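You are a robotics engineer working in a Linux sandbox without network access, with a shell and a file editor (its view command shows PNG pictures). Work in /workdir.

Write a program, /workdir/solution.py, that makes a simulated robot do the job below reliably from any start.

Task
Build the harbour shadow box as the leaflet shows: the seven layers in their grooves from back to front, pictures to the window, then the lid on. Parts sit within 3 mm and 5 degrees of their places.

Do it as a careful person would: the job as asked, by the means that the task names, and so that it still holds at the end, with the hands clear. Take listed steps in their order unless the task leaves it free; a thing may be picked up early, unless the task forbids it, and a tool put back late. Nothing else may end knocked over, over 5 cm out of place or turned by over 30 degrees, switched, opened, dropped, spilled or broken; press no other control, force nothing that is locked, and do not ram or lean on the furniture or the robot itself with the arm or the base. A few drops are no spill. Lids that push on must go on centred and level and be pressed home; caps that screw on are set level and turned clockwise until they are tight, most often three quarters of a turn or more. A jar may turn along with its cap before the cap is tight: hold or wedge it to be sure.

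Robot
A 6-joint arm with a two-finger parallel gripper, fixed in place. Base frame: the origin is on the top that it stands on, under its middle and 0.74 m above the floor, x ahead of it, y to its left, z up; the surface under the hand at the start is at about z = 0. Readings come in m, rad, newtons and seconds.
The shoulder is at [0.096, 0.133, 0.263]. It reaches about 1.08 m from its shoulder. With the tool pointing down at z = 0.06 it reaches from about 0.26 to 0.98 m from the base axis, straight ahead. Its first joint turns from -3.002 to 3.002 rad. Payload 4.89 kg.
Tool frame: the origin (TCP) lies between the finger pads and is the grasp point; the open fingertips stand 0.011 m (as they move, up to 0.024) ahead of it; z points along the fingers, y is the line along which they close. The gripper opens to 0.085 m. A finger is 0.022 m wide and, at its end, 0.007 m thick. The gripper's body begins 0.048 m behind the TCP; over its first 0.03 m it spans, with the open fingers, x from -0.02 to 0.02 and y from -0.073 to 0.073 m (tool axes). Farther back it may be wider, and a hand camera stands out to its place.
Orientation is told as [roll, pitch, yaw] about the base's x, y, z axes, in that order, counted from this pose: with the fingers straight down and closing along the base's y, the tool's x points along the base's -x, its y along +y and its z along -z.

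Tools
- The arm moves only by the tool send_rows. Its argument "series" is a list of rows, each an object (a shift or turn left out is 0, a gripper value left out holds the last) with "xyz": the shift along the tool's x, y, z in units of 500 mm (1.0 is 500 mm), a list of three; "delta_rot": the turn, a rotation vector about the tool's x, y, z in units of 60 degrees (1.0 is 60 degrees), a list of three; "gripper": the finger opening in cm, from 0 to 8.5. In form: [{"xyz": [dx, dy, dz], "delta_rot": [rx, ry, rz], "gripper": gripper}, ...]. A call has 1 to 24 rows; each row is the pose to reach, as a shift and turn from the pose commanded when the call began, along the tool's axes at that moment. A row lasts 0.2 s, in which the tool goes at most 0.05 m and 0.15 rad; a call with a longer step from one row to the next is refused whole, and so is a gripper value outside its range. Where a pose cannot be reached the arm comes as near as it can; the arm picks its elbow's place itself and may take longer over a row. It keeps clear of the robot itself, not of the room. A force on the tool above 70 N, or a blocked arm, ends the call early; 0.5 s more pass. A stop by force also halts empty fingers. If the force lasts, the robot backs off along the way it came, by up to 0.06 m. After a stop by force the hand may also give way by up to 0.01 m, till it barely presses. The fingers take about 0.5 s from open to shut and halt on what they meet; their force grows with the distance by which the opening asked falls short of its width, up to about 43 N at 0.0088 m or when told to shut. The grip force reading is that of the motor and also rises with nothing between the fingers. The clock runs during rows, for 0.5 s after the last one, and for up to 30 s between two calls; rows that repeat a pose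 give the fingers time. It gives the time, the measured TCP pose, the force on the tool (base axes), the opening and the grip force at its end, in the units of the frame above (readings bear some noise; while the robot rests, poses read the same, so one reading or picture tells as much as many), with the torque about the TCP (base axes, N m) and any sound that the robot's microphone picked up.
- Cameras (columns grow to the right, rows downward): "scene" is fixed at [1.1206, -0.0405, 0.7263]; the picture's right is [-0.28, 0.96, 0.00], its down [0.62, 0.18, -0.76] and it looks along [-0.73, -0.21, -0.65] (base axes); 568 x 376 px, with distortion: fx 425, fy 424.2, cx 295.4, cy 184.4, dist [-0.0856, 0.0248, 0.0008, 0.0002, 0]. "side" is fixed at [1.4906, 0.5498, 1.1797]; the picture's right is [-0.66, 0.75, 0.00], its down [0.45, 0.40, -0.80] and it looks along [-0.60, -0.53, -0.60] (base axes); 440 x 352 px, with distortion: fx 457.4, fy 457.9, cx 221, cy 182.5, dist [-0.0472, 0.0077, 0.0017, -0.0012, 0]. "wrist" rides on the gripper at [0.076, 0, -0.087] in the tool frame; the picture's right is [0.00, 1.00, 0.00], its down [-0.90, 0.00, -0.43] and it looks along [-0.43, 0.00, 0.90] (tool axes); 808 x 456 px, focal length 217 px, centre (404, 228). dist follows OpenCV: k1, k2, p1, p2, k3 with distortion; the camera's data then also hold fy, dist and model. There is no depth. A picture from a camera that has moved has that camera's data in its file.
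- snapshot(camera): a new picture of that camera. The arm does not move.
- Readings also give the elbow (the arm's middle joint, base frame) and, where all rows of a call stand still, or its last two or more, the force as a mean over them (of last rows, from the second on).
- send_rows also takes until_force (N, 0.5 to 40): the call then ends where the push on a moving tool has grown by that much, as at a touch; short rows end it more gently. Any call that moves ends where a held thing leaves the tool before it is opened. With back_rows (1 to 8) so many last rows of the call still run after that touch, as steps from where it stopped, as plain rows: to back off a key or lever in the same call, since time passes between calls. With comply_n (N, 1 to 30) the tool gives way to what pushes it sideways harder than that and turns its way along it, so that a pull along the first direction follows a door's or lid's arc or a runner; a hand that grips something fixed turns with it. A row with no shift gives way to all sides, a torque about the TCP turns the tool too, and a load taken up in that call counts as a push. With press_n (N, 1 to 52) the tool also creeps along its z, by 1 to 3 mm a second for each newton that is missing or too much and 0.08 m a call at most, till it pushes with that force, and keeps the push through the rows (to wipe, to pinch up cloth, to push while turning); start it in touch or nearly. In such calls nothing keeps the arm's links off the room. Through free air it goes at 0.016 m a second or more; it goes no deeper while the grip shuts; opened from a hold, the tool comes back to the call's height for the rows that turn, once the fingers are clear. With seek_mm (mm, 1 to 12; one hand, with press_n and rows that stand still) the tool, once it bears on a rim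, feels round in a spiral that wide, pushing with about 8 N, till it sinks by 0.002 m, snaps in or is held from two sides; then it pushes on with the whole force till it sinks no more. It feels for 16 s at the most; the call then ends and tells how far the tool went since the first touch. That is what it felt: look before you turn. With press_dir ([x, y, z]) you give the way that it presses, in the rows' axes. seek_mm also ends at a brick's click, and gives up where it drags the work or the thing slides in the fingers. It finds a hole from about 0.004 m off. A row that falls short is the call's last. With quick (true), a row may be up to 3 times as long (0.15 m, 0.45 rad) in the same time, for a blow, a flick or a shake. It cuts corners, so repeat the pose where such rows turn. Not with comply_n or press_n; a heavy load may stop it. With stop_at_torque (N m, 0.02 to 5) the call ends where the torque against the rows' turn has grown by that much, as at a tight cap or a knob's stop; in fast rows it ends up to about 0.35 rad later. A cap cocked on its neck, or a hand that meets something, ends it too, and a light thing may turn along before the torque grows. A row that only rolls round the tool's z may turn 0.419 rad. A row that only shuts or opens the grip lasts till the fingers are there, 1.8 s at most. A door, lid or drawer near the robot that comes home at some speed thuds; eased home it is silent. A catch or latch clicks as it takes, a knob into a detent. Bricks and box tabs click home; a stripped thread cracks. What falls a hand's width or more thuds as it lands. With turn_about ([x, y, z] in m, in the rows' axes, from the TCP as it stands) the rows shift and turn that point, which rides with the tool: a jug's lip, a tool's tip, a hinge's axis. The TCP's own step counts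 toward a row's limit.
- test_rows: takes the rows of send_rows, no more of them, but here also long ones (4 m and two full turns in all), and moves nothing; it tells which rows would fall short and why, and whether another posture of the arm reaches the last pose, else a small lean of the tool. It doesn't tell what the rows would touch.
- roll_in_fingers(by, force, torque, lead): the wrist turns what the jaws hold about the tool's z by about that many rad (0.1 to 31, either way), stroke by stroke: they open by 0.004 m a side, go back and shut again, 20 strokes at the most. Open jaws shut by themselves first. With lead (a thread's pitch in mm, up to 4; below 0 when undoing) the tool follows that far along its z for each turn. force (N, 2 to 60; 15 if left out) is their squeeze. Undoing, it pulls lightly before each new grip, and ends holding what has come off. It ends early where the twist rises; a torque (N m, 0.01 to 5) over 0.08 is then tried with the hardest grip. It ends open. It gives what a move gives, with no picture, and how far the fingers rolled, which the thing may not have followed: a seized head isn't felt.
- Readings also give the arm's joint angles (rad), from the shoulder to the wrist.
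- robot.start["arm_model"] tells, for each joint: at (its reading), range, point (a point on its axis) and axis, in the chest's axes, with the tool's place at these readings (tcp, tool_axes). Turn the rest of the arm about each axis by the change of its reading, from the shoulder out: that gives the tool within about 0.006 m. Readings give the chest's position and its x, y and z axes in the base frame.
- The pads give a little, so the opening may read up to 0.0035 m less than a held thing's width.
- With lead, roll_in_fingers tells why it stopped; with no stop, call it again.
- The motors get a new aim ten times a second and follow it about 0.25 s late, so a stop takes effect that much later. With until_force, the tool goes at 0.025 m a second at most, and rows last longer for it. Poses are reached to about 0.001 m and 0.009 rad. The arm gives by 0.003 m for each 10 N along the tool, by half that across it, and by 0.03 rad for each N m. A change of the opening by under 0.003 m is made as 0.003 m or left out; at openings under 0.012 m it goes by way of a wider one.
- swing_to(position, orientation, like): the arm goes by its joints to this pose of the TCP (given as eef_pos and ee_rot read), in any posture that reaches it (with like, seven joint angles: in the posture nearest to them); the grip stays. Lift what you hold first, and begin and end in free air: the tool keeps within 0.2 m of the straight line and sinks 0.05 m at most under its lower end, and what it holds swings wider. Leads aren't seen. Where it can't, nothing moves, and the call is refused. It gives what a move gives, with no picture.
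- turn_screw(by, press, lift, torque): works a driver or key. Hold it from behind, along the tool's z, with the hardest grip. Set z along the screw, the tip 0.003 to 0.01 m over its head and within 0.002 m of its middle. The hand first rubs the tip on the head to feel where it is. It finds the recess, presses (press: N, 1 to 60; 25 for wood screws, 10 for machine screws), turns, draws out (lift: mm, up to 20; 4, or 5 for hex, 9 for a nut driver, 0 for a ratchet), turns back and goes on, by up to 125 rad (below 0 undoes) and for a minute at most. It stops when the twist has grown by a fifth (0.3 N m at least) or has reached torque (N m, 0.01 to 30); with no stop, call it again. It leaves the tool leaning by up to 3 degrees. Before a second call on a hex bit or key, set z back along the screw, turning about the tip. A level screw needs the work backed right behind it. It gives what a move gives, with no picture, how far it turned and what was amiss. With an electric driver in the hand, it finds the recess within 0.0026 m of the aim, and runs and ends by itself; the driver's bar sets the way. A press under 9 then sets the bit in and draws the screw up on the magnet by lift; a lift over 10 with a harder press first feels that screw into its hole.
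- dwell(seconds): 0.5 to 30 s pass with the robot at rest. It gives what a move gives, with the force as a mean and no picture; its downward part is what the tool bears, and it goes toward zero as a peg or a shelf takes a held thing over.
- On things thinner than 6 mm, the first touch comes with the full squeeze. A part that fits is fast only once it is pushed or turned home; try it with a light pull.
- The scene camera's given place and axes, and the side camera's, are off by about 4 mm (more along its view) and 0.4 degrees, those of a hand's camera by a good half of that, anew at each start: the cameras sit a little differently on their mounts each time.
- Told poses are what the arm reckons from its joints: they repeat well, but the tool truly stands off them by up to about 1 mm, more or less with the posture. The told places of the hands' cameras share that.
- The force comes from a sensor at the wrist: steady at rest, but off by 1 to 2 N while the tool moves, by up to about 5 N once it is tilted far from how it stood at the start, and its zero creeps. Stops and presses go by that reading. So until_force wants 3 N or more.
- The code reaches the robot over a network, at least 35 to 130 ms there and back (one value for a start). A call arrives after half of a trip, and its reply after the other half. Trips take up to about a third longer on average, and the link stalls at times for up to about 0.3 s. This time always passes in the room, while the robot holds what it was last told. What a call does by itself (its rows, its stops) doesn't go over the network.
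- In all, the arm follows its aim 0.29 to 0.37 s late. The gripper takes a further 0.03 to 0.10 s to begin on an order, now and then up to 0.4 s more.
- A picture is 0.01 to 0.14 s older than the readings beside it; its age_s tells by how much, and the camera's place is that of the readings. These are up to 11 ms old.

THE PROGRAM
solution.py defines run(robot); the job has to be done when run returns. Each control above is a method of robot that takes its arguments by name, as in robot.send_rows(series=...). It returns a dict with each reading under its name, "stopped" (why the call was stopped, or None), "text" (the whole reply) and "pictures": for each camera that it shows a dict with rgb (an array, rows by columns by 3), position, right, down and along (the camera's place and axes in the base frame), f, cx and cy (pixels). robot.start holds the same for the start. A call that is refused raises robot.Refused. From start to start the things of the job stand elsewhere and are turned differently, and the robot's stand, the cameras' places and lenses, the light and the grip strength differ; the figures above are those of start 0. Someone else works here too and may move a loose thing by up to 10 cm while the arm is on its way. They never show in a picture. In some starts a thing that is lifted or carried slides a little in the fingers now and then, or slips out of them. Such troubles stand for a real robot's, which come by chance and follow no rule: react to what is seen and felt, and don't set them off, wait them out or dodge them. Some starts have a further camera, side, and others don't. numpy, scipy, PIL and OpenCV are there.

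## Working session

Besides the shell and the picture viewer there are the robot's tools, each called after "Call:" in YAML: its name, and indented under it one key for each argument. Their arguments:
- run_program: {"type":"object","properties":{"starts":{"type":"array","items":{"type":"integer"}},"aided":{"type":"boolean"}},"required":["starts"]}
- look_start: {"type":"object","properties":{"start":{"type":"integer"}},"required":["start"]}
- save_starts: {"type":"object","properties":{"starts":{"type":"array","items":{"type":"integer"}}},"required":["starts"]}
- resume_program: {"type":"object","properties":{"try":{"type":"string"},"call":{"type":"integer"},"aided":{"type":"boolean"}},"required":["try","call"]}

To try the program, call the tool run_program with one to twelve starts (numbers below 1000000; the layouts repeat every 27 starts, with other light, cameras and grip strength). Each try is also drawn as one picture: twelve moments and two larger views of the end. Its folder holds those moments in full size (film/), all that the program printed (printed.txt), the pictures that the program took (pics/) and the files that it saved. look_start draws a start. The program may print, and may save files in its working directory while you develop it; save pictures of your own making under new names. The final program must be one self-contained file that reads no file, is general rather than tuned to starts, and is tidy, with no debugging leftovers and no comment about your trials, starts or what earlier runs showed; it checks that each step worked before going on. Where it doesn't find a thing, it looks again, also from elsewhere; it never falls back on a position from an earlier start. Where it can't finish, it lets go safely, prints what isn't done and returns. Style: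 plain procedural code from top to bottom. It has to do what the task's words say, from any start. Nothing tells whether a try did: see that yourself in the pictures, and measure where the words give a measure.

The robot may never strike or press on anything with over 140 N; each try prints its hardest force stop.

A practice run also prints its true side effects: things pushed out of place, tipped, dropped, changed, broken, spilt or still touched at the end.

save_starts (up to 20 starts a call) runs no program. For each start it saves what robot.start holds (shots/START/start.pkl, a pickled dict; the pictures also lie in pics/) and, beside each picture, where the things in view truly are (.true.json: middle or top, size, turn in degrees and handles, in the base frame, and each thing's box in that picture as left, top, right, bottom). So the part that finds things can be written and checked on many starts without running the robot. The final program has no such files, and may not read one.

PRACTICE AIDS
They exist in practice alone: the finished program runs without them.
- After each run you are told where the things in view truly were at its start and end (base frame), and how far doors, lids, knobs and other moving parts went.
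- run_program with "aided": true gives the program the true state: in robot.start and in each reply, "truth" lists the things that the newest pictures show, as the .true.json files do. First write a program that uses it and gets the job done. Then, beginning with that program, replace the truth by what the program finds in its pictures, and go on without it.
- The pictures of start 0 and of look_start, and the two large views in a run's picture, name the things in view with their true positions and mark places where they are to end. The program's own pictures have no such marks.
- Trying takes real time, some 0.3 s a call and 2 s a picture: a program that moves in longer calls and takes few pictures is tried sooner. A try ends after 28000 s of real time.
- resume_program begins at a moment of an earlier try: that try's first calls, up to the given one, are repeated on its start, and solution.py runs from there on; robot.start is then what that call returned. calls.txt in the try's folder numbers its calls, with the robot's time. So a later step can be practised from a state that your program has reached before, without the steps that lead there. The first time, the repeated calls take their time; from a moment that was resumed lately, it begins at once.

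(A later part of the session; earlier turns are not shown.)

```bash
cd /workdir; python3 -c "
import json,glob,pickle
for s in range(30):
    T={}
    for f in glob.glob(f'shots/{s}/pics/*.true.json'):
        for t in json.load(open(f))['things']: T[t['name']]=t
    d=pickle.load(open(f'shots/{s}/start.pkl','rb'))
    print('start',s,d['eef_pos'],d['ee_rot'],list(d['pictures']), d['pictures']['scene']['position'], d['pictures']['scene']['rgb'].shape, d['pictures']['wrist']['rgb'].shape, d['pictures']['wrist']['f'])
    for n in sorted(T):
        t=T[n]; print('   ',n,t['centre'],t['size'],t['yaw'],t['tilt'],t['foot_top_z'])
"
```

```text
start 0 [0.6018, -0.0059, 0.3907] [0.0, -0.001, 0.0] ['scene', 'wrist', 'side'] [ 1.1206 -0.0405  0.7263] (376, 568, 3) (456, 808, 3) 217.3
    boat layer [0.254, -0.301, 0.066] [0.152, 0.114, 0.002] -180.0 89 [0.009, 0.123]
    cliff layer [0.704, -0.421, 0.066] [0.152, 0.114, 0.002] -180.0 89 [0.009, 0.123]
    cloud layer [0.704, -0.261, 0.066] [0.152, 0.114, 0.002] -180.0 89 [0.009, 0.123]
    kelp layer [0.704, -0.341, 0.066] [0.152, 0.114, 0.002] -180.0 88 [0.009, 0.123]
    shadow box case [0.479, -0.255, 0.078] [0.177, 0.111, 0.138] -180.0 0 [0.009, 0.147]
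    shadow box lid [0.254, -0.2, 0.027] [0.177, 0.111, 0.036] -180.0 0 [0.009, 0.045]
    sun layer [0.254, -0.426, 0.066] [0.152, 0.114, 0.002] -180.0 89 [0.009, 0.123]
    surf layer [0.254, -0.364, 0.066] [0.152, 0.114, 0.002] -180.0 89 [0.009, 0.123]
    whale layer [0.704, -0.181, 0.066] [0.152, 0.114, 0.002] -180.0 88 [0.009, 0.123]
start 1 [0.6008, 0.0219, 0.3259] [0.0, 0.0, 0.0] ['scene', 'wrist', 'side'] [1.4233 0.1954 0.8191] (376, 568, 3) (456, 808, 3) 217.3
    boat layer [0.254, -0.301, 0.066] [0.152, 0.114, 0.002] -180.0 89 [0.009, 0.123]
    cliff layer [0.704, -0.421, 0.066] [0.152, 0.114, 0.002] -180.0 89 [0.009, 0.123]
    cloud layer [0.704, -0.261, 0.066] [0.152, 0.114, 0.002] -180.0 89 [0.009, 0.123]
    kelp layer [0.704, -0.341, 0.066] [0.152, 0.114, 0.002] -180.0 88 [0.009, 0.123]
    shadow box case [0.479, -0.255, 0.078] [0.177, 0.111, 0.138] -180.0 0 [0.009, 0.147]
    shadow box lid [0.254, -0.2, 0.027] [0.177, 0.111, 0.036] -180.0 0 [0.009, 0.045]
    sun layer [0.254, -0.426, 0.066] [0.152, 0.114, 0.002] -180.0 89 [0.009, 0.123]
    surf layer [0.254, -0.364, 0.066] [0.152, 0.114, 0.002] -180.0 89 [0.009, 0.123]
    whale layer [0.704, -0.181, 0.066] [0.152, 0.114, 0.002] -180.0 88 [0.009, 0.123]
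start 2 [0.4845, -0.2084, 0.3171] [0.0, 0.0, 0.0] ['scene', 'wrist', 'side'] [1.0211 0.4715 1.0327] (376, 568, 3) (456, 808, 3) 217.3
    boat layer [0.204, -0.251, 0.066] [0.152, 0.114, 0.002] -180.0 89 [0.009, 0.123]
    cliff layer [0.654, -0.371, 0.066] [0.152, 0.114, 0.002] -180.0 89 [0.009, 0.123]
    cloud layer [0.654, -0.211, 0.066] [0.152, 0.114, 0.002] -180.0 89 [0.009, 0.123]
    kelp layer [0.654, -0.291, 0.066] [0.152, 0.114, 0.002] -180.0 88 [0.009, 0.123]
    shadow box case [0.429, -0.205, 0.078] [0.177, 0.111, 0.138] -180.0 0 [0.009, 0.147]
    shadow box leaflet [0.445, -0.527, 0.133] [0.42, 0.193, 0.265] 180.0 0 [0.0, 0.265]
    shadow box lid [0.204, -0.15, 0.027] [0.177, 0.111, 0.036] -180.0 0 [0.009, 0.045]
    shadow box project board [0.429, -0.245, 0.013] [0.66, 0.32, 0.025] -180.0 0 [0.0, 0.025]
    sun layer [0.204, -0.376, 0.066] [0.152, 0.114, 0.002] -180.0 89 [0.009, 0.123]
    surf layer [0.204, -0.314, 0.066] [0.152, 0.114, 0.002] -180.0 89 [0.009, 0.123]
    whale layer [0.654, -0.131, 0.066] [0.152, 0.114, 0.002] -180.0 88 [0.009, 0.123]
start 3 [0.3018, -0.4526, 0.3659] [0.0, 0.0, 0.0] ['scene', 'wrist', 'side'] [0.9596 0.1719 0.7946] (376, 568, 3) (456, 808, 3) 217.3
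    boat layer [0.255, -0.302, 0.066] [0.152, 0.114, 0.002] -180.0 89 [0.009, 0.123]
    cliff layer [0.705, -0.422, 0.066] [0.152, 0.114, 0.002] -180.0 89 [0.009, 0.123]
    cloud layer [0.705, -0.262, 0.066] [0.152, 0.114, 0.002] -180.0 89 [0.009, 0.123]
    kelp layer [0.705, -0.342, 0.066] [0.152, 0.114, 0.002] -180.0 88 [0.009, 0.123]
    shadow box case [0.48, -0.255, 0.078] [0.177, 0.111, 0.138] -180.0 0 [0.009, 0.147]
    shadow box leaflet [0.475, -0.566, 0.133] [0.42, 0.193, 0.265] 179.0 0 [0.0, 0.265]
    shadow box lid [0.255, -0.2, 0.027] [0.177, 0.111, 0.036] -180.0 0 [0.009, 0.045]
    shadow box project board [0.48, -0.295, 0.013] [0.66, 0.32, 0.025] -180.0 0 [0.0, 0.025]
    sun layer [0.255, -0.427, 0.066] [0.152, 0.114, 0.002] -180.0 89 [0.009, 0.123]
    surf layer [0.255, -0.365, 0.066] [0.152, 0.114, 0.002] -180.0 89 [0.009, 0.123]
    whale layer [0.705, -0.182, 0.066] [0.152, 0.114, 0.002] 180.0 88 [0.009, 0.123]
start 4 [0.4462, -0.1333, 0.3082] [0.0, 0.0, -0.002] ['scene', 'wrist', 'side'] [1.2103 0.162  1.0759] (376, 568, 3) (456, 808, 3) 217.3
    boat layer [0.255, -0.301, 0.066] [0.152, 0.114, 0.002] -180.0 89 [0.009, 0.123]
    cliff layer [0.705, -0.421, 0.066] [0.152, 0.114, 0.002] -180.0 89 [0.009, 0.123]
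    cloud layer [0.705, -0.261, 0.066] [0.152, 0.114, 0.002] -180.0 89 [0.009, 0.123]
    kelp layer [0.705, -0.341, 0.066] [0.152, 0.114, 0.002] -180.0 88 [0.009, 0.123]
    shadow box case [0.48, -0.255, 0.078] [0.177, 0.111, 0.138] -180.0 0 [0.009, 0.147]
    shadow box lid [0.255, -0.2, 0.027] [0.177, 0.111, 0.036] -180.0 0 [0.009, 0.045]
    shadow box project board [0.48, -0.295, 0.013] [0.66, 0.32, 0.025] -180.0 0 [0.0, 0.025]
    sun layer [0.255, -0.426, 0.066] [0.152, 0.114, 0.002] -180.0 89 [0.009, 0.123]
    surf layer [0.255, -0.364, 0.066] [0.152, 0.114, 0.002] -180.0 89 [0.009, 0.123]
    whale layer [0.705, -0.181, 0.066] [0.152, 0.114, 0.002] 180.0 88 [0.009, 0.123]
start 5 [0.6067, -0.07, 0.3236] [0.0, 0.0, 0.0] ['scene', 'wrist', 'side'] [1.3516 0.1958 0.873 ] (376, 568, 3) (456, 808, 3) 217.3
    boat layer [0.204, -0.251, 0.066] [0.152, 0.114, 0.002] -180.0 89 [0.009, 0.123]
    cliff layer [0.654, -0.371, 0.066] [0.152, 0.114, 0.002] -180.0 89 [0.009, 0.123]
    cloud layer [0.654, -0.211, 0.066] [0.152, 0.114, 0.002] -180.0 89 [0.009, 0.123]
    kelp layer [0.654, -0.291, 0.066] [0.152, 0.114, 0.002] -180.0 88 [0.009, 0.123]
    shadow box case [0.429, -0.205, 0.078] [0.177, 0.111, 0.138] -180.0 0 [0.009, 0.147]
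    shadow box lid [0.204, -0.15, 0.027] [0.177, 0.111, 0.036] -180.0 0 [0.009, 0.045]
    shadow box project board [0.429, -0.245, 0.013] [0.66, 0.32, 0.025] -180.0 0 [0.0, 0.025]
    sun layer [0.204, -0.376, 0.066] [0.152, 0.114, 0.002] -180.0 89 [0.009, 0.123]
    surf layer [0.204, -0.314, 0.066] [0.152, 0.114, 0.002] -180.0 89 [0.009, 0.123]
    whale layer [0.654, -0.131, 0.066] [0.152, 0.114, 0.002] -180.0 88 [0.009, 0.123]
start 6 [0.3567, -0.2888, 0.3529] [0.0, 0.0, 0.0] ['scene', 'wrist', 'side'] [1.0636 0.4614 1.0181] (376, 568, 3) (456, 808, 3) 217.3
    boat layer [0.205, -0.251, 0.066] [0.152, 0.114, 0.002] -180.0 89 [0.009, 0.123]
    cliff layer [0.655, -0.371, 0.066] [0.152, 0.114, 0.002] -180.0 89 [0.009, 0.123]
    cloud layer [0.655, -0.211, 0.066] [0.152, 0.114, 0.002] -180.0 89 [0.009, 0.123]
    kelp layer [0.655, -0.292, 0.066] [0.152, 0.114, 0.002] -180.0 88 [0.009, 0.123]
    shadow box case [0.43, -0.205, 0.078] [0.177, 0.111, 0.138] -180.0 0 [0.009, 0.147]
    shadow box leaflet [0.477, -0.514, 0.133] [0.42, 0.193, 0.265] -180.0 0 [0.0, 0.265]
    shadow box lid [0.205, -0.15, 0.027] [0.177, 0.111, 0.036] -180.0 0 [0.009, 0.045]
    shadow box project board [0.43, -0.245, 0.013] [0.66, 0.32, 0.025] -180.0 0 [0.0, 0.025]
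    sun layer [0.205, -0.376, 0.066] [0.152, 0.114, 0.002] -180.0 89 [0.009, 0.123]
    surf layer [0.205, -0.314, 0.066] [0.152, 0.114, 0.002] -180.0 89 [0.009, 0.123]
    whale layer [0.655, -0.132, 0.066] [0.152, 0.114, 0.002] 180.0 88 [0.009, 0.123]
start 7 [0.4134, -0.1562, 0.3612] [0.0, 0.0, -0.002] ['scene', 'wrist', 'side'] [1.0658 0.053  0.7538] (376, 568, 3) (456, 808, 3) 217.3
    boat layer [0.255, -0.301, 0.066] [0.152, 0.114, 0.002] -180.0 89 [0.009, 0.123]
    cliff layer [0.705, -0.421, 0.066] [0.152, 0.114, 0.002] -180.0 89 [0.009, 0.123]
    cloud layer [0.705, -0.261, 0.066] [0.152, 0.114, 0.002] -180.0 89 [0.009, 0.123]
    kelp layer [0.705, -0.341, 0.066] [0.152, 0.114, 0.002] -180.0 88 [0.009, 0.123]
    shadow box case [0.48, -0.255, 0.078] [0.177, 0.111, 0.138] -180.0 0 [0.009, 0.147]
    shadow box lid [0.255, -0.2, 0.027] [0.177, 0.111, 0.036] -180.0 0 [0.009, 0.045]
    shadow box project board [0.48, -0.295, 0.013] [0.66, 0.32, 0.025] -180.0 0 [0.0, 0.025]
    sun layer [0.255, -0.426, 0.066] [0.152, 0.114, 0.002] -180.0 89 [0.009, 0.123]
    surf layer [0.255, -0.364, 0.066] [0.152, 0.114, 0.002] -180.0 89 [0.009, 0.123]
    whale layer [0.705, -0.181, 0.066] [0.152, 0.114, 0.002] 180.0 88 [0.009, 0.123]
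start 8 [0.4162, -0.2896, 0.3895] [-0.002, -0.002, -0.002] ['scene', 'wrist', 'side'] [ 1.0788 -0.0535  0.7845] (376, 568, 3) (456, 808, 3) 217.3
    boat layer [0.255, -0.301, 0.066] [0.152, 0.114, 0.002] -180.0 89 [0.009, 0.123]
    cliff layer [0.705, -0.421, 0.066] [0.152, 0.114, 0.002] -180.0 89 [0.009, 0.123]
    cloud layer [0.705, -0.261, 0.066] [0.152, 0.114, 0.002] -180.0 89 [0.009, 0.123]
    kelp layer [0.705, -0.341, 0.066] [0.152, 0.114, 0.002] -180.0 88 [0.009, 0.123]
    shadow box case [0.48, -0.255, 0.078] [0.177, 0.111, 0.138] -180.0 0 [0.009, 0.147]
    shadow box leaflet [0.528, -0.565, 0.133] [0.42, 0.193, 0.265] -179.0 0 [0.0, 0.265]
    shadow box lid [0.255, -0.2, 0.027] [0.177, 0.111, 0.036] -180.0 0 [0.009, 0.045]
    shadow box project board [0.48, -0.295, 0.013] [0.66, 0.32, 0.025] -180.0 0 [0.0, 0.025]
    sun layer [0.255, -0.426, 0.066] [0.152, 0.114, 0.002] -180.0 89 [0.009, 0.123]
    surf layer [0.255, -0.364, 0.066] [0.152, 0.114, 0.002] -180.0 89 [0.009, 0.123]
    whale layer [0.705, -0.181, 0.066] [0.152, 0.114, 0.002] 180.0 88 [0.009, 0.123]
start 9 [0.2538, -0.5509, 0.3069] [0.0, 0.0, 0.0] ['scene', 'wrist', 'side'] [ 0.929  -0.0567  0.9005] (376, 568, 3) (456, 808, 3) 217.3
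    boat layer [0.254, -0.301, 0.066] [0.152, 0.114, 0.002] -180.0 89 [0.009, 0.123]
    cliff layer [0.704, -0.421, 0.066] [0.152, 0.114, 0.002] -180.0 89 [0.009, 0.123]
    cloud layer [0.704, -0.261, 0.066] [0.152, 0.114, 0.002] -180.0 89 [0.009, 0.123]
    kelp layer [0.704, -0.341, 0.066] [0.152, 0.114, 0.002] -180.0 88 [0.009, 0.123]
    shadow box case [0.479, -0.255, 0.078] [0.177, 0.111, 0.138] -180.0 0 [0.009, 0.147]
    shadow box leaflet [0.465, -0.569, 0.133] [0.42, 0.193, 0.265] -178.0 0 [0.0, 0.265]
    shadow box lid [0.254, -0.2, 0.027] [0.177, 0.111, 0.036] -180.0 0 [0.009, 0.045]
    sun layer [0.254, -0.426, 0.066] [0.152, 0.114, 0.002] -180.0 89 [0.009, 0.123]
    surf layer [0.254, -0.364, 0.066] [0.152, 0.114, 0.002] -180.0 89 [0.009, 0.123]
    whale layer [0.704, -0.181, 0.066] [0.152, 0.114, 0.002] -180.0 88 [0.009, 0.123]
start 10 [0.3428, -0.4618, 0.3656] [-0.002, 0.0, -0.002] ['scene', 'wrist', 'side'] [1.3452 0.1843 0.8669] (376, 568, 3) (456, 808, 3) 217.3
    boat layer [0.204, -0.251, 0.066] [0.152, 0.114, 0.002] -180.0 89 [0.009, 0.123]
    cliff layer [0.654, -0.371, 0.066] [0.152, 0.114, 0.002] -180.0 89 [0.009, 0.123]
    cloud layer [0.654, -0.211, 0.066] [0.152, 0.114, 0.002] -180.0 89 [0.009, 0.123]
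    kelp layer [0.654, -0.291, 0.066] [0.152, 0.114, 0.002] -180.0 88 [0.009, 0.123]
    shadow box case [0.429, -0.205, 0.078] [0.177, 0.111, 0.138] -180.0 0 [0.009, 0.147]
    shadow box leaflet [0.388, -0.518, 0.133] [0.42, 0.193, 0.265] 178.0 0 [0.0, 0.265]
    shadow box lid [0.204, -0.15, 0.027] [0.177, 0.111, 0.036] -180.0 0 [0.009, 0.045]
    shadow box project board [0.429, -0.245, 0.013] [0.66, 0.32, 0.025] -180.0 0 [0.0, 0.025]
    sun layer [0.204, -0.376, 0.066] [0.152, 0.114, 0.002] -180.0 89 [0.009, 0.123]
    surf layer [0.204, -0.314, 0.066] [0.152, 0.114, 0.002] -180.0 89 [0.009, 0.123]
    whale layer [0.654, -0.131, 0.066] [0.152, 0.114, 0.002] -180.0 88 [0.009, 0.123]
start 11 [0.571, -0.2591, 0.3115] [-0.002, -0.002, 0.0] ['scene', 'wrist', 'side'] [1.316  0.3306 0.9029] (376, 568, 3) (456, 808, 3) 217.3
    boat layer [0.254, -0.251, 0.066] [0.152, 0.114, 0.002] -180.0 89 [0.009, 0.123]
    cliff layer [0.704, -0.371, 0.066] [0.152, 0.114, 0.002] -180.0 89 [0.009, 0.123]
    cloud layer [0.704, -0.211, 0.066] [0.152, 0.114, 0.002] -180.0 89 [0.009, 0.123]
    kelp layer [0.704, -0.291, 0.066] [0.152, 0.114, 0.002] -180.0 88 [0.009, 0.123]
    shadow box case [0.479, -0.205, 0.078] [0.177, 0.111, 0.138] -180.0 0 [0.009, 0.147]
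    shadow box leaflet [0.492, -0.52, 0.133] [0.42, 0.193, 0.265] -178.0 0 [0.0, 0.265]
    shadow box lid [0.254, -0.15, 0.027] [0.177, 0.111, 0.036] -180.0 0 [0.009, 0.045]
    shadow box project board [0.479, -0.245, 0.013] [0.66, 0.32, 0.025] -180.0 0 [0.0, 0.025]
    sun layer [0.254, -0.376, 0.066] [0.152, 0.114, 0.002] -180.0 89 [0.009, 0.123]
    surf layer [0.254, -0.314, 0.066] [0.152, 0.114, 0.002] -180.0 89 [0.009, 0.123]
    whale layer [0.704, -0.131, 0.066] [0.152, 0.114, 0.002] 180.0 88 [0.009, 0.123]
start 12 [0.2536, -0.3585, 0.3859] [0.0, 0.0, -0.002] ['scene', 'wrist', 'side'] [0.9689 0.0946 0.8064] (376, 568, 3) (456, 808, 3) 217.3
    boat layer [0.205, -0.251, 0.066] [0.152, 0.114, 0.002] -180.0 89 [0.009, 0.123]
    cliff layer [0.655, -0.371, 0.066] [0.152, 0.114, 0.002] -180.0 89 [0.009, 0.123]
    cloud layer [0.655, -0.211, 0.066] [0.152, 0.114, 0.002] -180.0 89 [0.009, 0.123]
    kelp layer [0.655, -0.291, 0.066] [0.152, 0.114, 0.002] -180.0 88 [0.009, 0.123]
    shadow box case [0.43, -0.205, 0.078] [0.177, 0.111, 0.138] -180.0 0 [0.009, 0.147]
    shadow box leaflet [0.456, -0.519, 0.133] [0.42, 0.193, 0.265] -178.0 0 [0.0, 0.265]
    shadow box lid [0.205, -0.15, 0.027] [0.177, 0.111, 0.036] -180.0 0 [0.009, 0.045]
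    shadow box project board [0.43, -0.245, 0.013] [0.66, 0.32, 0.025] -180.0 0 [0.0, 0.025]
    sun layer [0.205, -0.376, 0.066] [0.152, 0.114, 0.002] -180.0 89 [0.009, 0.123]
    surf layer [0.205, -0.314, 0.066] [0.152, 0.114, 0.002] -180.0 89 [0.009, 0.123]
    whale layer [0.655, -0.131, 0.066] [0.152, 0.114, 0.002] 180.0 88 [0.009, 0.123]
start 13 [0.4693, 0.1467, 0.3261] [0.0, 0.0, 0.0] ['scene', 'wrist', 'side'] [0.8991 0.1792 0.8926] (376, 568, 3) (456, 808, 3) 217.3
    boat layer [0.254, -0.201, 0.066] [0.152, 0.114, 0.002] -180.0 89 [0.009, 0.123]
    cliff layer [0.704, -0.321, 0.066] [0.152, 0.114, 0.002] -180.0 89 [0.009, 0.123]
    cloud layer [0.704, -0.161, 0.066] [0.152, 0.114, 0.002] -180.0 89 [0.009, 0.123]
    kelp layer [0.704, -0.241, 0.066] [0.152, 0.114, 0.002] -180.0 88 [0.009, 0.123]
    shadow box case [0.479, -0.155, 0.078] [0.177, 0.111, 0.138] -180.0 0 [0.009, 0.147]
    shadow box lid [0.254, -0.1, 0.027] [0.177, 0.111, 0.036] -180.0 0 [0.009, 0.045]
    sun layer [0.254, -0.326, 0.066] [0.152, 0.114, 0.002] -180.0 89 [0.009, 0.123]
    surf layer [0.254, -0.264, 0.066] [0.152, 0.114, 0.002] -180.0 89 [0.009, 0.123]
    whale layer [0.704, -0.081, 0.066] [0.152, 0.114, 0.002] -180.0 88 [0.009, 0.123]
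start 14 [0.3845, -0.329, 0.3883] [-0.003, 0.0, -0.002] ['scene', 'wrist', 'side'] [0.8789 0.0832 0.8943] (376, 568, 3) (456, 808, 3) 217.3
    boat layer [0.255, -0.301, 0.066] [0.152, 0.114, 0.002] -180.0 89 [0.009, 0.123]
    cliff layer [0.705, -0.421, 0.066] [0.152, 0.114, 0.002] -180.0 89 [0.009, 0.123]
    cloud layer [0.705, -0.261, 0.066] [0.152, 0.114, 0.002] -180.0 89 [0.009, 0.123]
    kelp layer [0.705, -0.341, 0.066] [0.152, 0.114, 0.002] -180.0 88 [0.009, 0.123]
    shadow box case [0.48, -0.255, 0.078] [0.177, 0.111, 0.138] -180.0 0 [0.009, 0.147]
    shadow box leaflet [0.475, -0.576, 0.133] [0.42, 0.193, 0.265] 180.0 0 [0.0, 0.265]
< truncated lines 166-171 >
...0.0, 0.0, 0.0] ['scene', 'wrist', 'side'] [1.398  0.2936 0.7793] (376, 568, 3) (456, 808, 3) 217.3
    boat layer [0.254, -0.301, 0.066] [0.152, 0.114, 0.002] -180.0 89 [0.009, 0.123]
    cliff layer [0.704, -0.421, 0.066] [0.152, 0.114, 0.002] -180.0 89 [0.009, 0.123]
    cloud layer [0.704, -0.261, 0.066] [0.152, 0.114, 0.002] -180.0 89 [0.009, 0.123]
    kelp layer [0.704, -0.341, 0.066] [0.152, 0.114, 0.002] -180.0 88 [0.009, 0.123]
    shadow box case [0.479, -0.255, 0.078] [0.177, 0.111, 0.138] -180.0 0 [0.009, 0.147]
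    shadow box leaflet [0.52, -0.567, 0.133] [0.42, 0.193, 0.265] 178.0 0 [0.0, 0.265]
    shadow box lid [0.254, -0.2, 0.027] [0.177, 0.111, 0.036] -180.0 0 [0.009, 0.045]
    shadow box project board [0.479, -0.295, 0.013] [0.66, 0.32, 0.025] -180.0 0 [0.0, 0.025]
    sun layer [0.254, -0.426, 0.066] [0.152, 0.114, 0.002] -180.0 89 [0.009, 0.123]
    surf layer [0.254, -0.364, 0.066] [0.152, 0.114, 0.002] -180.0 89 [0.009, 0.123]
    whale layer [0.704, -0.181, 0.066] [0.152, 0.114, 0.002] -180.0 88 [0.009, 0.123]
start 16 [0.4153, -0.4639, 0.3746] [0.0, -0.002, 0.001] ['scene', 'wrist', 'side'] [0.987  0.1341 0.7417] (376, 568, 3) (456, 808, 3) 217.3
    boat layer [0.204, -0.251, 0.066] [0.152, 0.114, 0.002] -180.0 89 [0.009, 0.123]
    cliff layer [0.654, -0.371, 0.066] [0.152, 0.114, 0.002] -180.0 89 [0.009, 0.123]
    cloud layer [0.654, -0.211, 0.066] [0.152, 0.114, 0.002] -180.0 89 [0.009, 0.123]
    kelp layer [0.654, -0.291, 0.066] [0.152, 0.114, 0.002] -180.0 88 [0.009, 0.123]
    shadow box case [0.429, -0.205, 0.078] [0.177, 0.111, 0.138] -180.0 0 [0.009, 0.147]
    shadow box leaflet [0.385, -0.515, 0.133] [0.42, 0.193, 0.265] -179.0 0 [0.0, 0.265]
    shadow box lid [0.204, -0.15, 0.027] [0.177, 0.111, 0.036] -180.0 0 [0.009, 0.045]
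    shadow box project board [0.429, -0.245, 0.013] [0.66, 0.32, 0.025] -180.0 0 [0.0, 0.025]
    sun layer [0.204, -0.376, 0.066] [0.152, 0.114, 0.002] -180.0 89 [0.009, 0.123]
    surf layer [0.204, -0.314, 0.066] [0.152, 0.114, 0.002] -180.0 89 [0.009, 0.123]
    whale layer [0.654, -0.131, 0.066] [0.152, 0.114, 0.002] -180.0 88 [0.009, 0.123]
start 17 [0.6169, -0.1385, 0.3189] [0.0, 0.0, 0.0] ['scene', 'wrist', 'side'] [ 1.0346 -0.2574  0.8388] (376, 568, 3) (456, 808, 3) 217.3
    boat layer [0.254, -0.301, 0.066] [0.152, 0.114, 0.002] -180.0 89 [0.009, 0.123]
    cliff layer [0.704, -0.421, 0.066] [0.152, 0.114, 0.002] -180.0 89 [0.009, 0.123]
    cloud layer [0.704, -0.261, 0.066] [0.152, 0.114, 0.002] -180.0 89 [0.009, 0.123]
    kelp layer [0.704, -0.341, 0.066] [0.152, 0.114, 0.002] -180.0 88 [0.009, 0.123]
    shadow box case [0.479, -0.255, 0.078] [0.177, 0.111, 0.138] -180.0 0 [0.009, 0.147]
    shadow box lid [0.254, -0.2, 0.027] [0.177, 0.111, 0.036] -180.0 0 [0.009, 0.045]
    shadow box project board [0.479, -0.295, 0.013] [0.66, 0.32, 0.025] -180.0 0 [0.0, 0.025]
    sun layer [0.254, -0.426, 0.066] [0.152, 0.114, 0.002] -180.0 89 [0.009, 0.123]
    surf layer [0.254, -0.364, 0.066] [0.152, 0.114, 0.002] -180.0 89 [0.009, 0.123]
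    whale layer [0.704, -0.181, 0.066] [0.152, 0.114, 0.002] -180.0 88 [0.009, 0.123]
start 18 [0.1805, -0.5502, 0.3162] [0.0, 0.0, 0.0] ['scene', 'wrist', 'side'] [1.4314 0.1722 0.7954] (376, 568, 3) (456, 808, 3) 217.3
    boat layer [0.204, -0.251, 0.066] [0.152, 0.114, 0.002] -180.0 89 [0.009, 0.123]
    cliff layer [0.654, -0.371, 0.066] [0.152, 0.114, 0.002] -180.0 89 [0.009, 0.123]
    cloud layer [0.654, -0.211, 0.066] [0.152, 0.114, 0.002] -180.0 89 [0.009, 0.123]
    kelp layer [0.654, -0.291, 0.066] [0.152, 0.114, 0.002] -180.0 88 [0.009, 0.123]
    shadow box leaflet [0.436, -0.518, 0.133] [0.42, 0.193, 0.265] 179.0 0 [0.0, 0.265]
    shadow box lid [0.204, -0.15, 0.027] [0.177, 0.111, 0.036] -180.0 0 [0.009, 0.045]
    sun layer [0.204, -0.376, 0.066] [0.152, 0.114, 0.002] -180.0 89 [0.009, 0.123]
    surf layer [0.204, -0.314, 0.066] [0.152, 0.114, 0.002] -180.0 89 [0.009, 0.123]
    whale layer [0.654, -0.131, 0.066] [0.152, 0.114, 0.002] -180.0 88 [0.009, 0.123]
start 19 [0.165, -0.5383, 0.3542] [0.0, 0.0, -0.002] ['scene', 'wrist', 'side'] [1.4363 0.2509 1.4722] (376, 568, 3) (456, 808, 3) 217.3
    boat layer [0.255, -0.301, 0.066] [0.152, 0.114, 0.002] -180.0 89 [0.009, 0.123]
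    cliff layer [0.705, -0.421, 0.066] [0.152, 0.114, 0.002] -180.0 89 [0.009, 0.123]
    cloud layer [0.705, -0.261, 0.066] [0.152, 0.114, 0.002] -180.0 89 [0.009, 0.123]
    kelp layer [0.705, -0.341, 0.066] [0.152, 0.114, 0.002] -180.0 88 [0.009, 0.123]
    shadow box leaflet [0.477, -0.57, 0.133] [0.42, 0.193, 0.265] -180.0 0 [0.0, 0.265]
    shadow box lid [0.255, -0.2, 0.027] [0.177, 0.111, 0.036] -180.0 0 [0.009, 0.045]
    sun layer [0.255, -0.426, 0.066] [0.152, 0.114, 0.002] -180.0 89 [0.009, 0.123]
    surf layer [0.255, -0.364, 0.066] [0.152, 0.114, 0.002] -180.0 89 [0.009, 0.123]
    whale layer [0.705, -0.181, 0.066] [0.152, 0.114, 0.002] 180.0 88 [0.009, 0.123]
start 20 [0.4732, -0.0534, 0.3115] [-0.002, -0.002, 0.004] ['scene', 'wrist', 'side'] [1.0906 0.1826 0.6367] (376, 568, 3) (456, 808, 3) 217.3
    boat layer [0.255, -0.301, 0.066] [0.152, 0.114, 0.002] -180.0 89 [0.009, 0.123]
    cliff layer [0.705, -0.421, 0.066] [0.152, 0.114, 0.002] -180.0 89 [0.009, 0.123]
    cloud layer [0.705, -0.261, 0.066] [0.152, 0.114, 0.002] -180.0 89 [0.009, 0.123]
    kelp layer [0.705, -0.341, 0.066] [0.152, 0.114, 0.002] -180.0 88 [0.009, 0.123]
    shadow box case [0.48, -0.255, 0.078] [0.177, 0.111, 0.138] -180.0 0 [0.009, 0.147]
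    shadow box lid [0.255, -0.2, 0.027] [0.177, 0.111, 0.036] -180.0 0 [0.009, 0.045]
    shadow box project board [0.48, -0.295, 0.013] [0.66, 0.32, 0.025] -180.0 0 [0.0, 0.025]
    sun layer [0.255, -0.426, 0.066] [0.152, 0.114, 0.002] -180.0 89 [0.009, 0.123]
    surf layer [0.255, -0.364, 0.066] [0.152, 0.114, 0.002] -180.0 89 [0.009, 0.123]
    whale layer [0.705, -0.181, 0.066] [0.152, 0.114, 0.002] 180.0 88 [0.009, 0.123]
start 21 [0.5514, -0.1026, 0.3841] [0.0, 0.0, -0.002] ['scene', 'wrist', 'side'] [1.1579 0.0474 0.6635] (376, 568, 3) (456, 808, 3) 217.3
    boat layer [0.254, -0.251, 0.066] [0.152, 0.114, 0.002] -180.0 89 [0.009, 0.123]
    cliff layer [0.704, -0.371, 0.066] [0.152, 0.114, 0.002] -180.0 89 [0.009, 0.123]
    cloud layer [0.704, -0.211, 0.066] [0.152, 0.114, 0.002] -180.0 89 [0.009, 0.123]
    kelp layer [0.704, -0.291, 0.066] [0.152, 0.114, 0.002] -180.0 88 [0.009, 0.123]
    shadow box case [0.479, -0.205, 0.078] [0.177, 0.111, 0.138] -180.0 0 [0.009, 0.147]
    shadow box lid [0.254, -0.15, 0.027] [0.177, 0.111, 0.036] -180.0 0 [0.009, 0.045]
    shadow box project board [0.479, -0.245, 0.013] [0.66, 0.32, 0.025] -180.0 0 [0.0, 0.025]
    sun layer [0.254, -0.376, 0.066] [0.152, 0.114, 0.002] -180.0 89 [0.009, 0.123]
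    surf layer [0.254, -0.314, 0.066] [0.152, 0.114, 0.002] -180.0 89 [0.009, 0.123]
    whale layer [0.704, -0.131, 0.066] [0.152, 0.114, 0.002] -180.0 88 [0.009, 0.123]
start 22 [0.1881, -0.4746, 0.3183] [0.0, 0.0, -0.002] ['scene', 'wrist', 'side'] [1.1099 0.0053 0.7893] (376, 568, 3) (456, 808, 3) 217.3
    boat layer [0.255, -0.251, 0.066] [0.152, 0.114, 0.002] -180.0 89 [0.009, 0.123]
    cliff layer [0.705, -0.371, 0.066] [0.152, 0.114, 0.002] -180.0 89 [0.009, 0.123]
    cloud layer [0.705, -0.211, 0.066] [0.152, 0.114, 0.002] -180.0 89 [0.009, 0.123]
    kelp layer [0.705, -0.291, 0.066] [0.152, 0.114, 0.002] -180.0 88 [0.009, 0.123]
    shadow box leaflet [0.429, -0.511, 0.133] [0.42, 0.193, 0.265] 180.0 0 [0.0, 0.265]
    shadow box lid [0.255, -0.15, 0.027] [0.177, 0.111, 0.036] -180.0 0 [0.009, 0.045]
    sun layer [0.255, -0.376, 0.066] [0.152, 0.114, 0.002] -180.0 89 [0.009, 0.123]
    surf layer [0.255, -0.314, 0.066] [0.152, 0.114, 0.002] -180.0 89 [0.009, 0.123]
    whale layer [0.705, -0.131, 0.066] [0.152, 0.114, 0.002] 180.0 88 [0.009, 0.123]
start 23 [0.4903, -0.1829, 0.3116] [0.0, 0.0, 0.0] ['scene', 'wrist', 'side'] [1.3131 0.2947 0.9629] (376, 568, 3) (456, 808, 3) 217.3
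    boat layer [0.254, -0.201, 0.066] [0.152, 0.114, 0.002] -180.0 89 [0.009, 0.123]
    cliff layer [0.704, -0.321, 0.066] [0.152, 0.114, 0.002] -180.0 89 [0.009, 0.123]
    cloud layer [0.704, -0.161, 0.066] [0.152, 0.114, 0.002] -180.0 89 [0.009, 0.123]
    kelp layer [0.704, -0.241, 0.066] [0.152, 0.114, 0.002] -180.0 88 [0.009, 0.123]
    shadow box case [0.479, -0.155, 0.078] [0.177, 0.111, 0.138] -180.0 0 [0.009, 0.147]
    shadow box leaflet [0.451, -0.47, 0.133] [0.42, 0.193, 0.265] -180.0 0 [0.0, 0.265]
    shadow box lid [0.254, -0.1, 0.027] [0.177, 0.111, 0.036] -180.0 0 [0.009, 0.045]
    shadow box project board [0.479, -0.195, 0.013] [0.66, 0.32, 0.025] -180.0 0 [0.0, 0.025]
    sun layer [0.254, -0.326, 0.066] [0.152, 0.114, 0.002] -180.0 89 [0.009, 0.123]
    surf layer [0.254, -0.264, 0.066] [0.152, 0.114, 0.002] -180.0 89 [0.009, 0.123]
    whale layer [0.704, -0.081, 0.066] [0.152, 0.114, 0.002] -180.0 88 [0.009, 0.123]
start 24 [0.4312, -0.0654, 0.3719] [0.0, 0.0, -0.002] ['scene', 'wrist', 'side'] [1.0848 0.1994 1.1619] (376, 568, 3) (456, 808, 3) 217.3
    boat layer [0.255, -0.301, 0.066] [0.152, 0.114, 0.002] -180.0 89 [0.009, 0.123]
    cliff layer [0.705, -0.421, 0.066] [0.152, 0.114, 0.002] -180.0 89 [0.009, 0.123]
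    cloud layer [0.705, -0.261, 0.066] [0.152, 0.114, 0.002] -180.0 89 [0.009, 0.123]
    kelp layer [0.705, -0.341, 0.066] [0.152, 0.114, 0.002] -180.0 88 [0.009, 0.123]
    shadow box case [0.48, -0.255, 0.078] [0.177, 0.111, 0.138] -180.0 0 [0.009, 0.147]
    shadow box lid [0.255, -0.2, 0.027] [0.177, 0.111, 0.036] -180.0 0 [0.009, 0.045]
    shadow box project board [0.48, -0.295, 0.013] [0.66, 0.32, 0.025] -180.0 0 [0.0, 0.025]
    sun layer [0.255, -0.426, 0.066] [0.152, 0.114, 0.002] -180.0 89 [0.009, 0.123]
    surf layer [0.255, -0.364, 0.066] [0.152, 0.114, 0.002] -180.0 89 [0.009, 0.123]
    whale layer [0.705, -0.181, 0.066] [0.152, 0.114, 0.002] 180.0 88 [0.009, 0.123]
start 25 [0.4606, 0.0458, 0.3084] [0.0, 0.002, 0.0] ['scene', 'wrist', 'side'] [1.0672 0.1756 0.677 ] (376, 568, 3) (456, 808, 3) 217.3
    boat layer [0.254, -0.301, 0.066] [0.152, 0.114, 0.002] -180.0 89 [0.009, 0.123]
    cliff layer [0.704, -0.421, 0.066] [0.152, 0.114, 0.002] -180.0 89 [0.009, 0.123]
    cloud layer [0.704, -0.261, 0.066] [0.152, 0.114, 0.002] -180.0 89 [0.009, 0.123]
    kelp layer [0.704, -0.341, 0.066] [0.152, 0.114, 0.002] -180.0 88 [0.009, 0.123]
    shadow box case [0.479, -0.255, 0.078] [0.177, 0.111, 0.138] -180.0 0 [0.009, 0.147]
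    shadow box lid [0.254, -0.2, 0.027] [0.177, 0.111, 0.036] -180.0 0 [0.009, 0.045]
    sun layer [0.254, -0.426, 0.066] [0.152, 0.114, 0.002] -180.0 89 [0.009, 0.123]
    surf layer [0.254, -0.364, 0.066] [0.152, 0.114, 0.002] -180.0 89 [0.009, 0.123]
    whale layer [0.704, -0.181, 0.066] [0.152, 0.114, 0.002] -180.0 88 [0.009, 0.123]
start 26 [0.489, -0.2546, 0.3068] [0.0, 0.0, 0.0] ['scene', 'wrist', 'side'] [1.1879 0.2277 1.067 ] (376, 568, 3) (456, 808, 3) 217.3
    boat layer [0.254, -0.301, 0.066] [0.152, 0.114, 0.002] -180.0 89 [0.009, 0.123]
    cliff layer [0.704, -0.421, 0.066] [0.152, 0.114, 0.002] -180.0 89 [0.009, 0.123]
    cloud layer [0.704, -0.261, 0.066] [0.152, 0.114, 0.002] -180.0 89 [0.009, 0.123]
    kelp layer [0.704, -0.341, 0.066] [0.152, 0.114, 0.002] -180.0 88 [0.009, 0.123]
    shadow box case [0.479, -0.255, 0.078] [0.177, 0.111, 0.138] -180.0 0 [0.009, 0.147]
    shadow box leaflet [0.463, -0.571, 0.133] [0.42, 0.193, 0.265] -179.0 0 [0.0, 0.265]
    shadow box lid [0.254, -0.2, 0.027] [0.177, 0.111, 0.036] -180.0 0 [0.009, 0.045]
    shadow box project board [0.479, -0.295, 0.013] [0.66, 0.32, 0.025] -180.0 0 [0.0, 0.025]
    sun layer [0.254, -0.426, 0.066] [0.152, 0.114, 0.002] -180.0 89 [0.009, 0.123]
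    surf layer [0.254, -0.364, 0.066] [0.152, 0.114, 0.002] -180.0 89 [0.009, 0.123]
    whale layer [0.704, -0.181, 0.066] [0.152, 0.114, 0.002] -180.0 88 [0.009, 0.123]
start 27 [0.4413, -0.0489, 0.294] [-0.002, -0.004, 0.0] ['scene', 'wrist', 'side'] [0.8939 0.0948 0.8813] (376, 568, 3) (456, 808, 3) 217.3
    boat layer [0.255, -0.301, 0.066] [0.152, 0.114, 0.002] -180.0 89 [0.009, 0.123]
    cliff layer [0.705, -0.421, 0.066] [0.152, 0.114, 0.002] -180.0 89 [0.009, 0.123]
    cloud layer [0.705, -0.261, 0.066] [0.152, 0.114, 0.002] -180.0 89 [0.009, 0.123]
    kelp layer [0.705, -0.341, 0.066] [0.152, 0.114, 0.002] -180.0 88 [0.009, 0.123]
    shadow box case [0.48, -0.255, 0.078] [0.177, 0.111, 0.138] -180.0 0 [0.009, 0.147]
    shadow box lid [0.255, -0.2, 0.027] [0.177, 0.111, 0.036] -180.0 0 [0.009, 0.045]
    shadow box project board [0.48, -0.295, 0.013] [0.66, 0.32, 0.025] -180.0 0 [0.0, 0.025]
    sun layer [0.255, -0.426, 0.066] [0.152, 0.114, 0.002] -180.0 89 [0.009, 0.123]
    surf layer [0.255, -0.364, 0.066] [0.152, 0.114, 0.002] -180.0 89 [0.009, 0.123]
    whale layer [0.705, -0.181, 0.066] [0.152, 0.114, 0.002] 180.0 88 [0.009, 0.123]
start 28 [0.1689, -0.4823, 0.3913] [0.0, 0.0, -0.002] ['scene', 'wrist', 'side'] [1.2998 0.3358 0.9777] (376, 568, 3) (456, 808, 3) 217.3
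    boat layer [0.255, -0.301, 0.066] [0.152, 0.114, 0.002] -180.0 89 [0.009, 0.123]
    cliff layer [0.705, -0.421, 0.066] [0.152, 0.114, 0.002] -180.0 89 [0.009, 0.123]
    cloud layer [0.705, -0.261, 0.066] [0.152, 0.114, 0.002] -180.0 89 [0.009, 0.123]
    kelp layer [0.705, -0.341, 0.066] [0.152, 0.114, 0.002] -180.0 88 [0.009, 0.123]
    shadow box leaflet [0.461, -0.565, 0.133] [0.42, 0.193, 0.265] -180.0 0 [0.0, 0.265]
    shadow box lid [0.255, -0.2, 0.027] [0.177, 0.111, 0.036] -180.0 0 [0.009, 0.045]
    sun layer [0.255, -0.426, 0.066] [0.152, 0.114, 0.002] -180.0 89 [0.009, 0.123]
    surf layer [0.255, -0.364, 0.066] [0.152, 0.114, 0.002] -180.0 89 [0.009, 0.123]
    whale layer [0.705, -0.181, 0.066] [0.152, 0.114, 0.002] 180.0 88 [0.009, 0.123]
start 29 [0.4838, -0.2398, 0.3902] [-0.003, 0.002, -0.002] ['scene', 'wrist', 'side'] [1.2783 0.2698 0.9251] (376, 568, 3) (456, 808, 3) 217.3
    boat layer [0.204, -0.251, 0.066] [0.152, 0.114, 0.002] -180.0 89 [0.009, 0.123]
    cliff layer [0.654, -0.371, 0.066] [0.152, 0.114, 0.002] -180.0 89 [0.009, 0.123]
    cloud layer [0.654, -0.211, 0.066] [0.152, 0.114, 0.002] -180.0 89 [0.009, 0.123]
    kelp layer [0.654, -0.291, 0.066] [0.152, 0.114, 0.002] -180.0 88 [0.009, 0.123]
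    shadow box case [0.429, -0.205, 0.078] [0.177, 0.111, 0.138] -180.0 0 [0.009, 0.147]
    shadow box leaflet [0.445, -0.527, 0.133] [0.42, 0.193, 0.265] 180.0 0 [0.0, 0.265]
    shadow box lid [0.204, -0.15, 0.027] [0.177, 0.111, 0.036] -180.0 0 [0.009, 0.045]
    shadow box project board [0.429, -0.245, 0.013] [0.66, 0.32, 0.025] -180.0 0 [0.0, 0.025]
    sun layer [0.204, -0.376, 0.066] [0.152, 0.114, 0.002] -180.0 89 [0.009, 0.123]
    surf layer [0.204, -0.314, 0.066] [0.152, 0.114, 0.002] -180.0 89 [0.009, 0.123]
    whale layer [0.654, -0.131, 0.066] [0.152, 0.114, 0.002] 180.0 88 [0.009, 0.123]
```

```bash
cd /workdir; mkdir -p v; python3 -c "
import cv2,numpy as np
ims=[cv2.imread(f'shots/{s}/pics/000_wrist.png') for s in [2,3,8,9,11,16]]
cv2.imwrite('v/a.png',np.vstack([np.hstack(ims[i:i+2]) for i in (0,2,4)]))
ims=[cv2.imread(f'shots/{s}/pics/000_scene.png') for s in range(1,13)]
cv2.imwrite('v/b.png',np.vstack([np.hstack(ims[i:i+3]) for i in (0,3,6,9)]))
"
```

```text
(no output)
```

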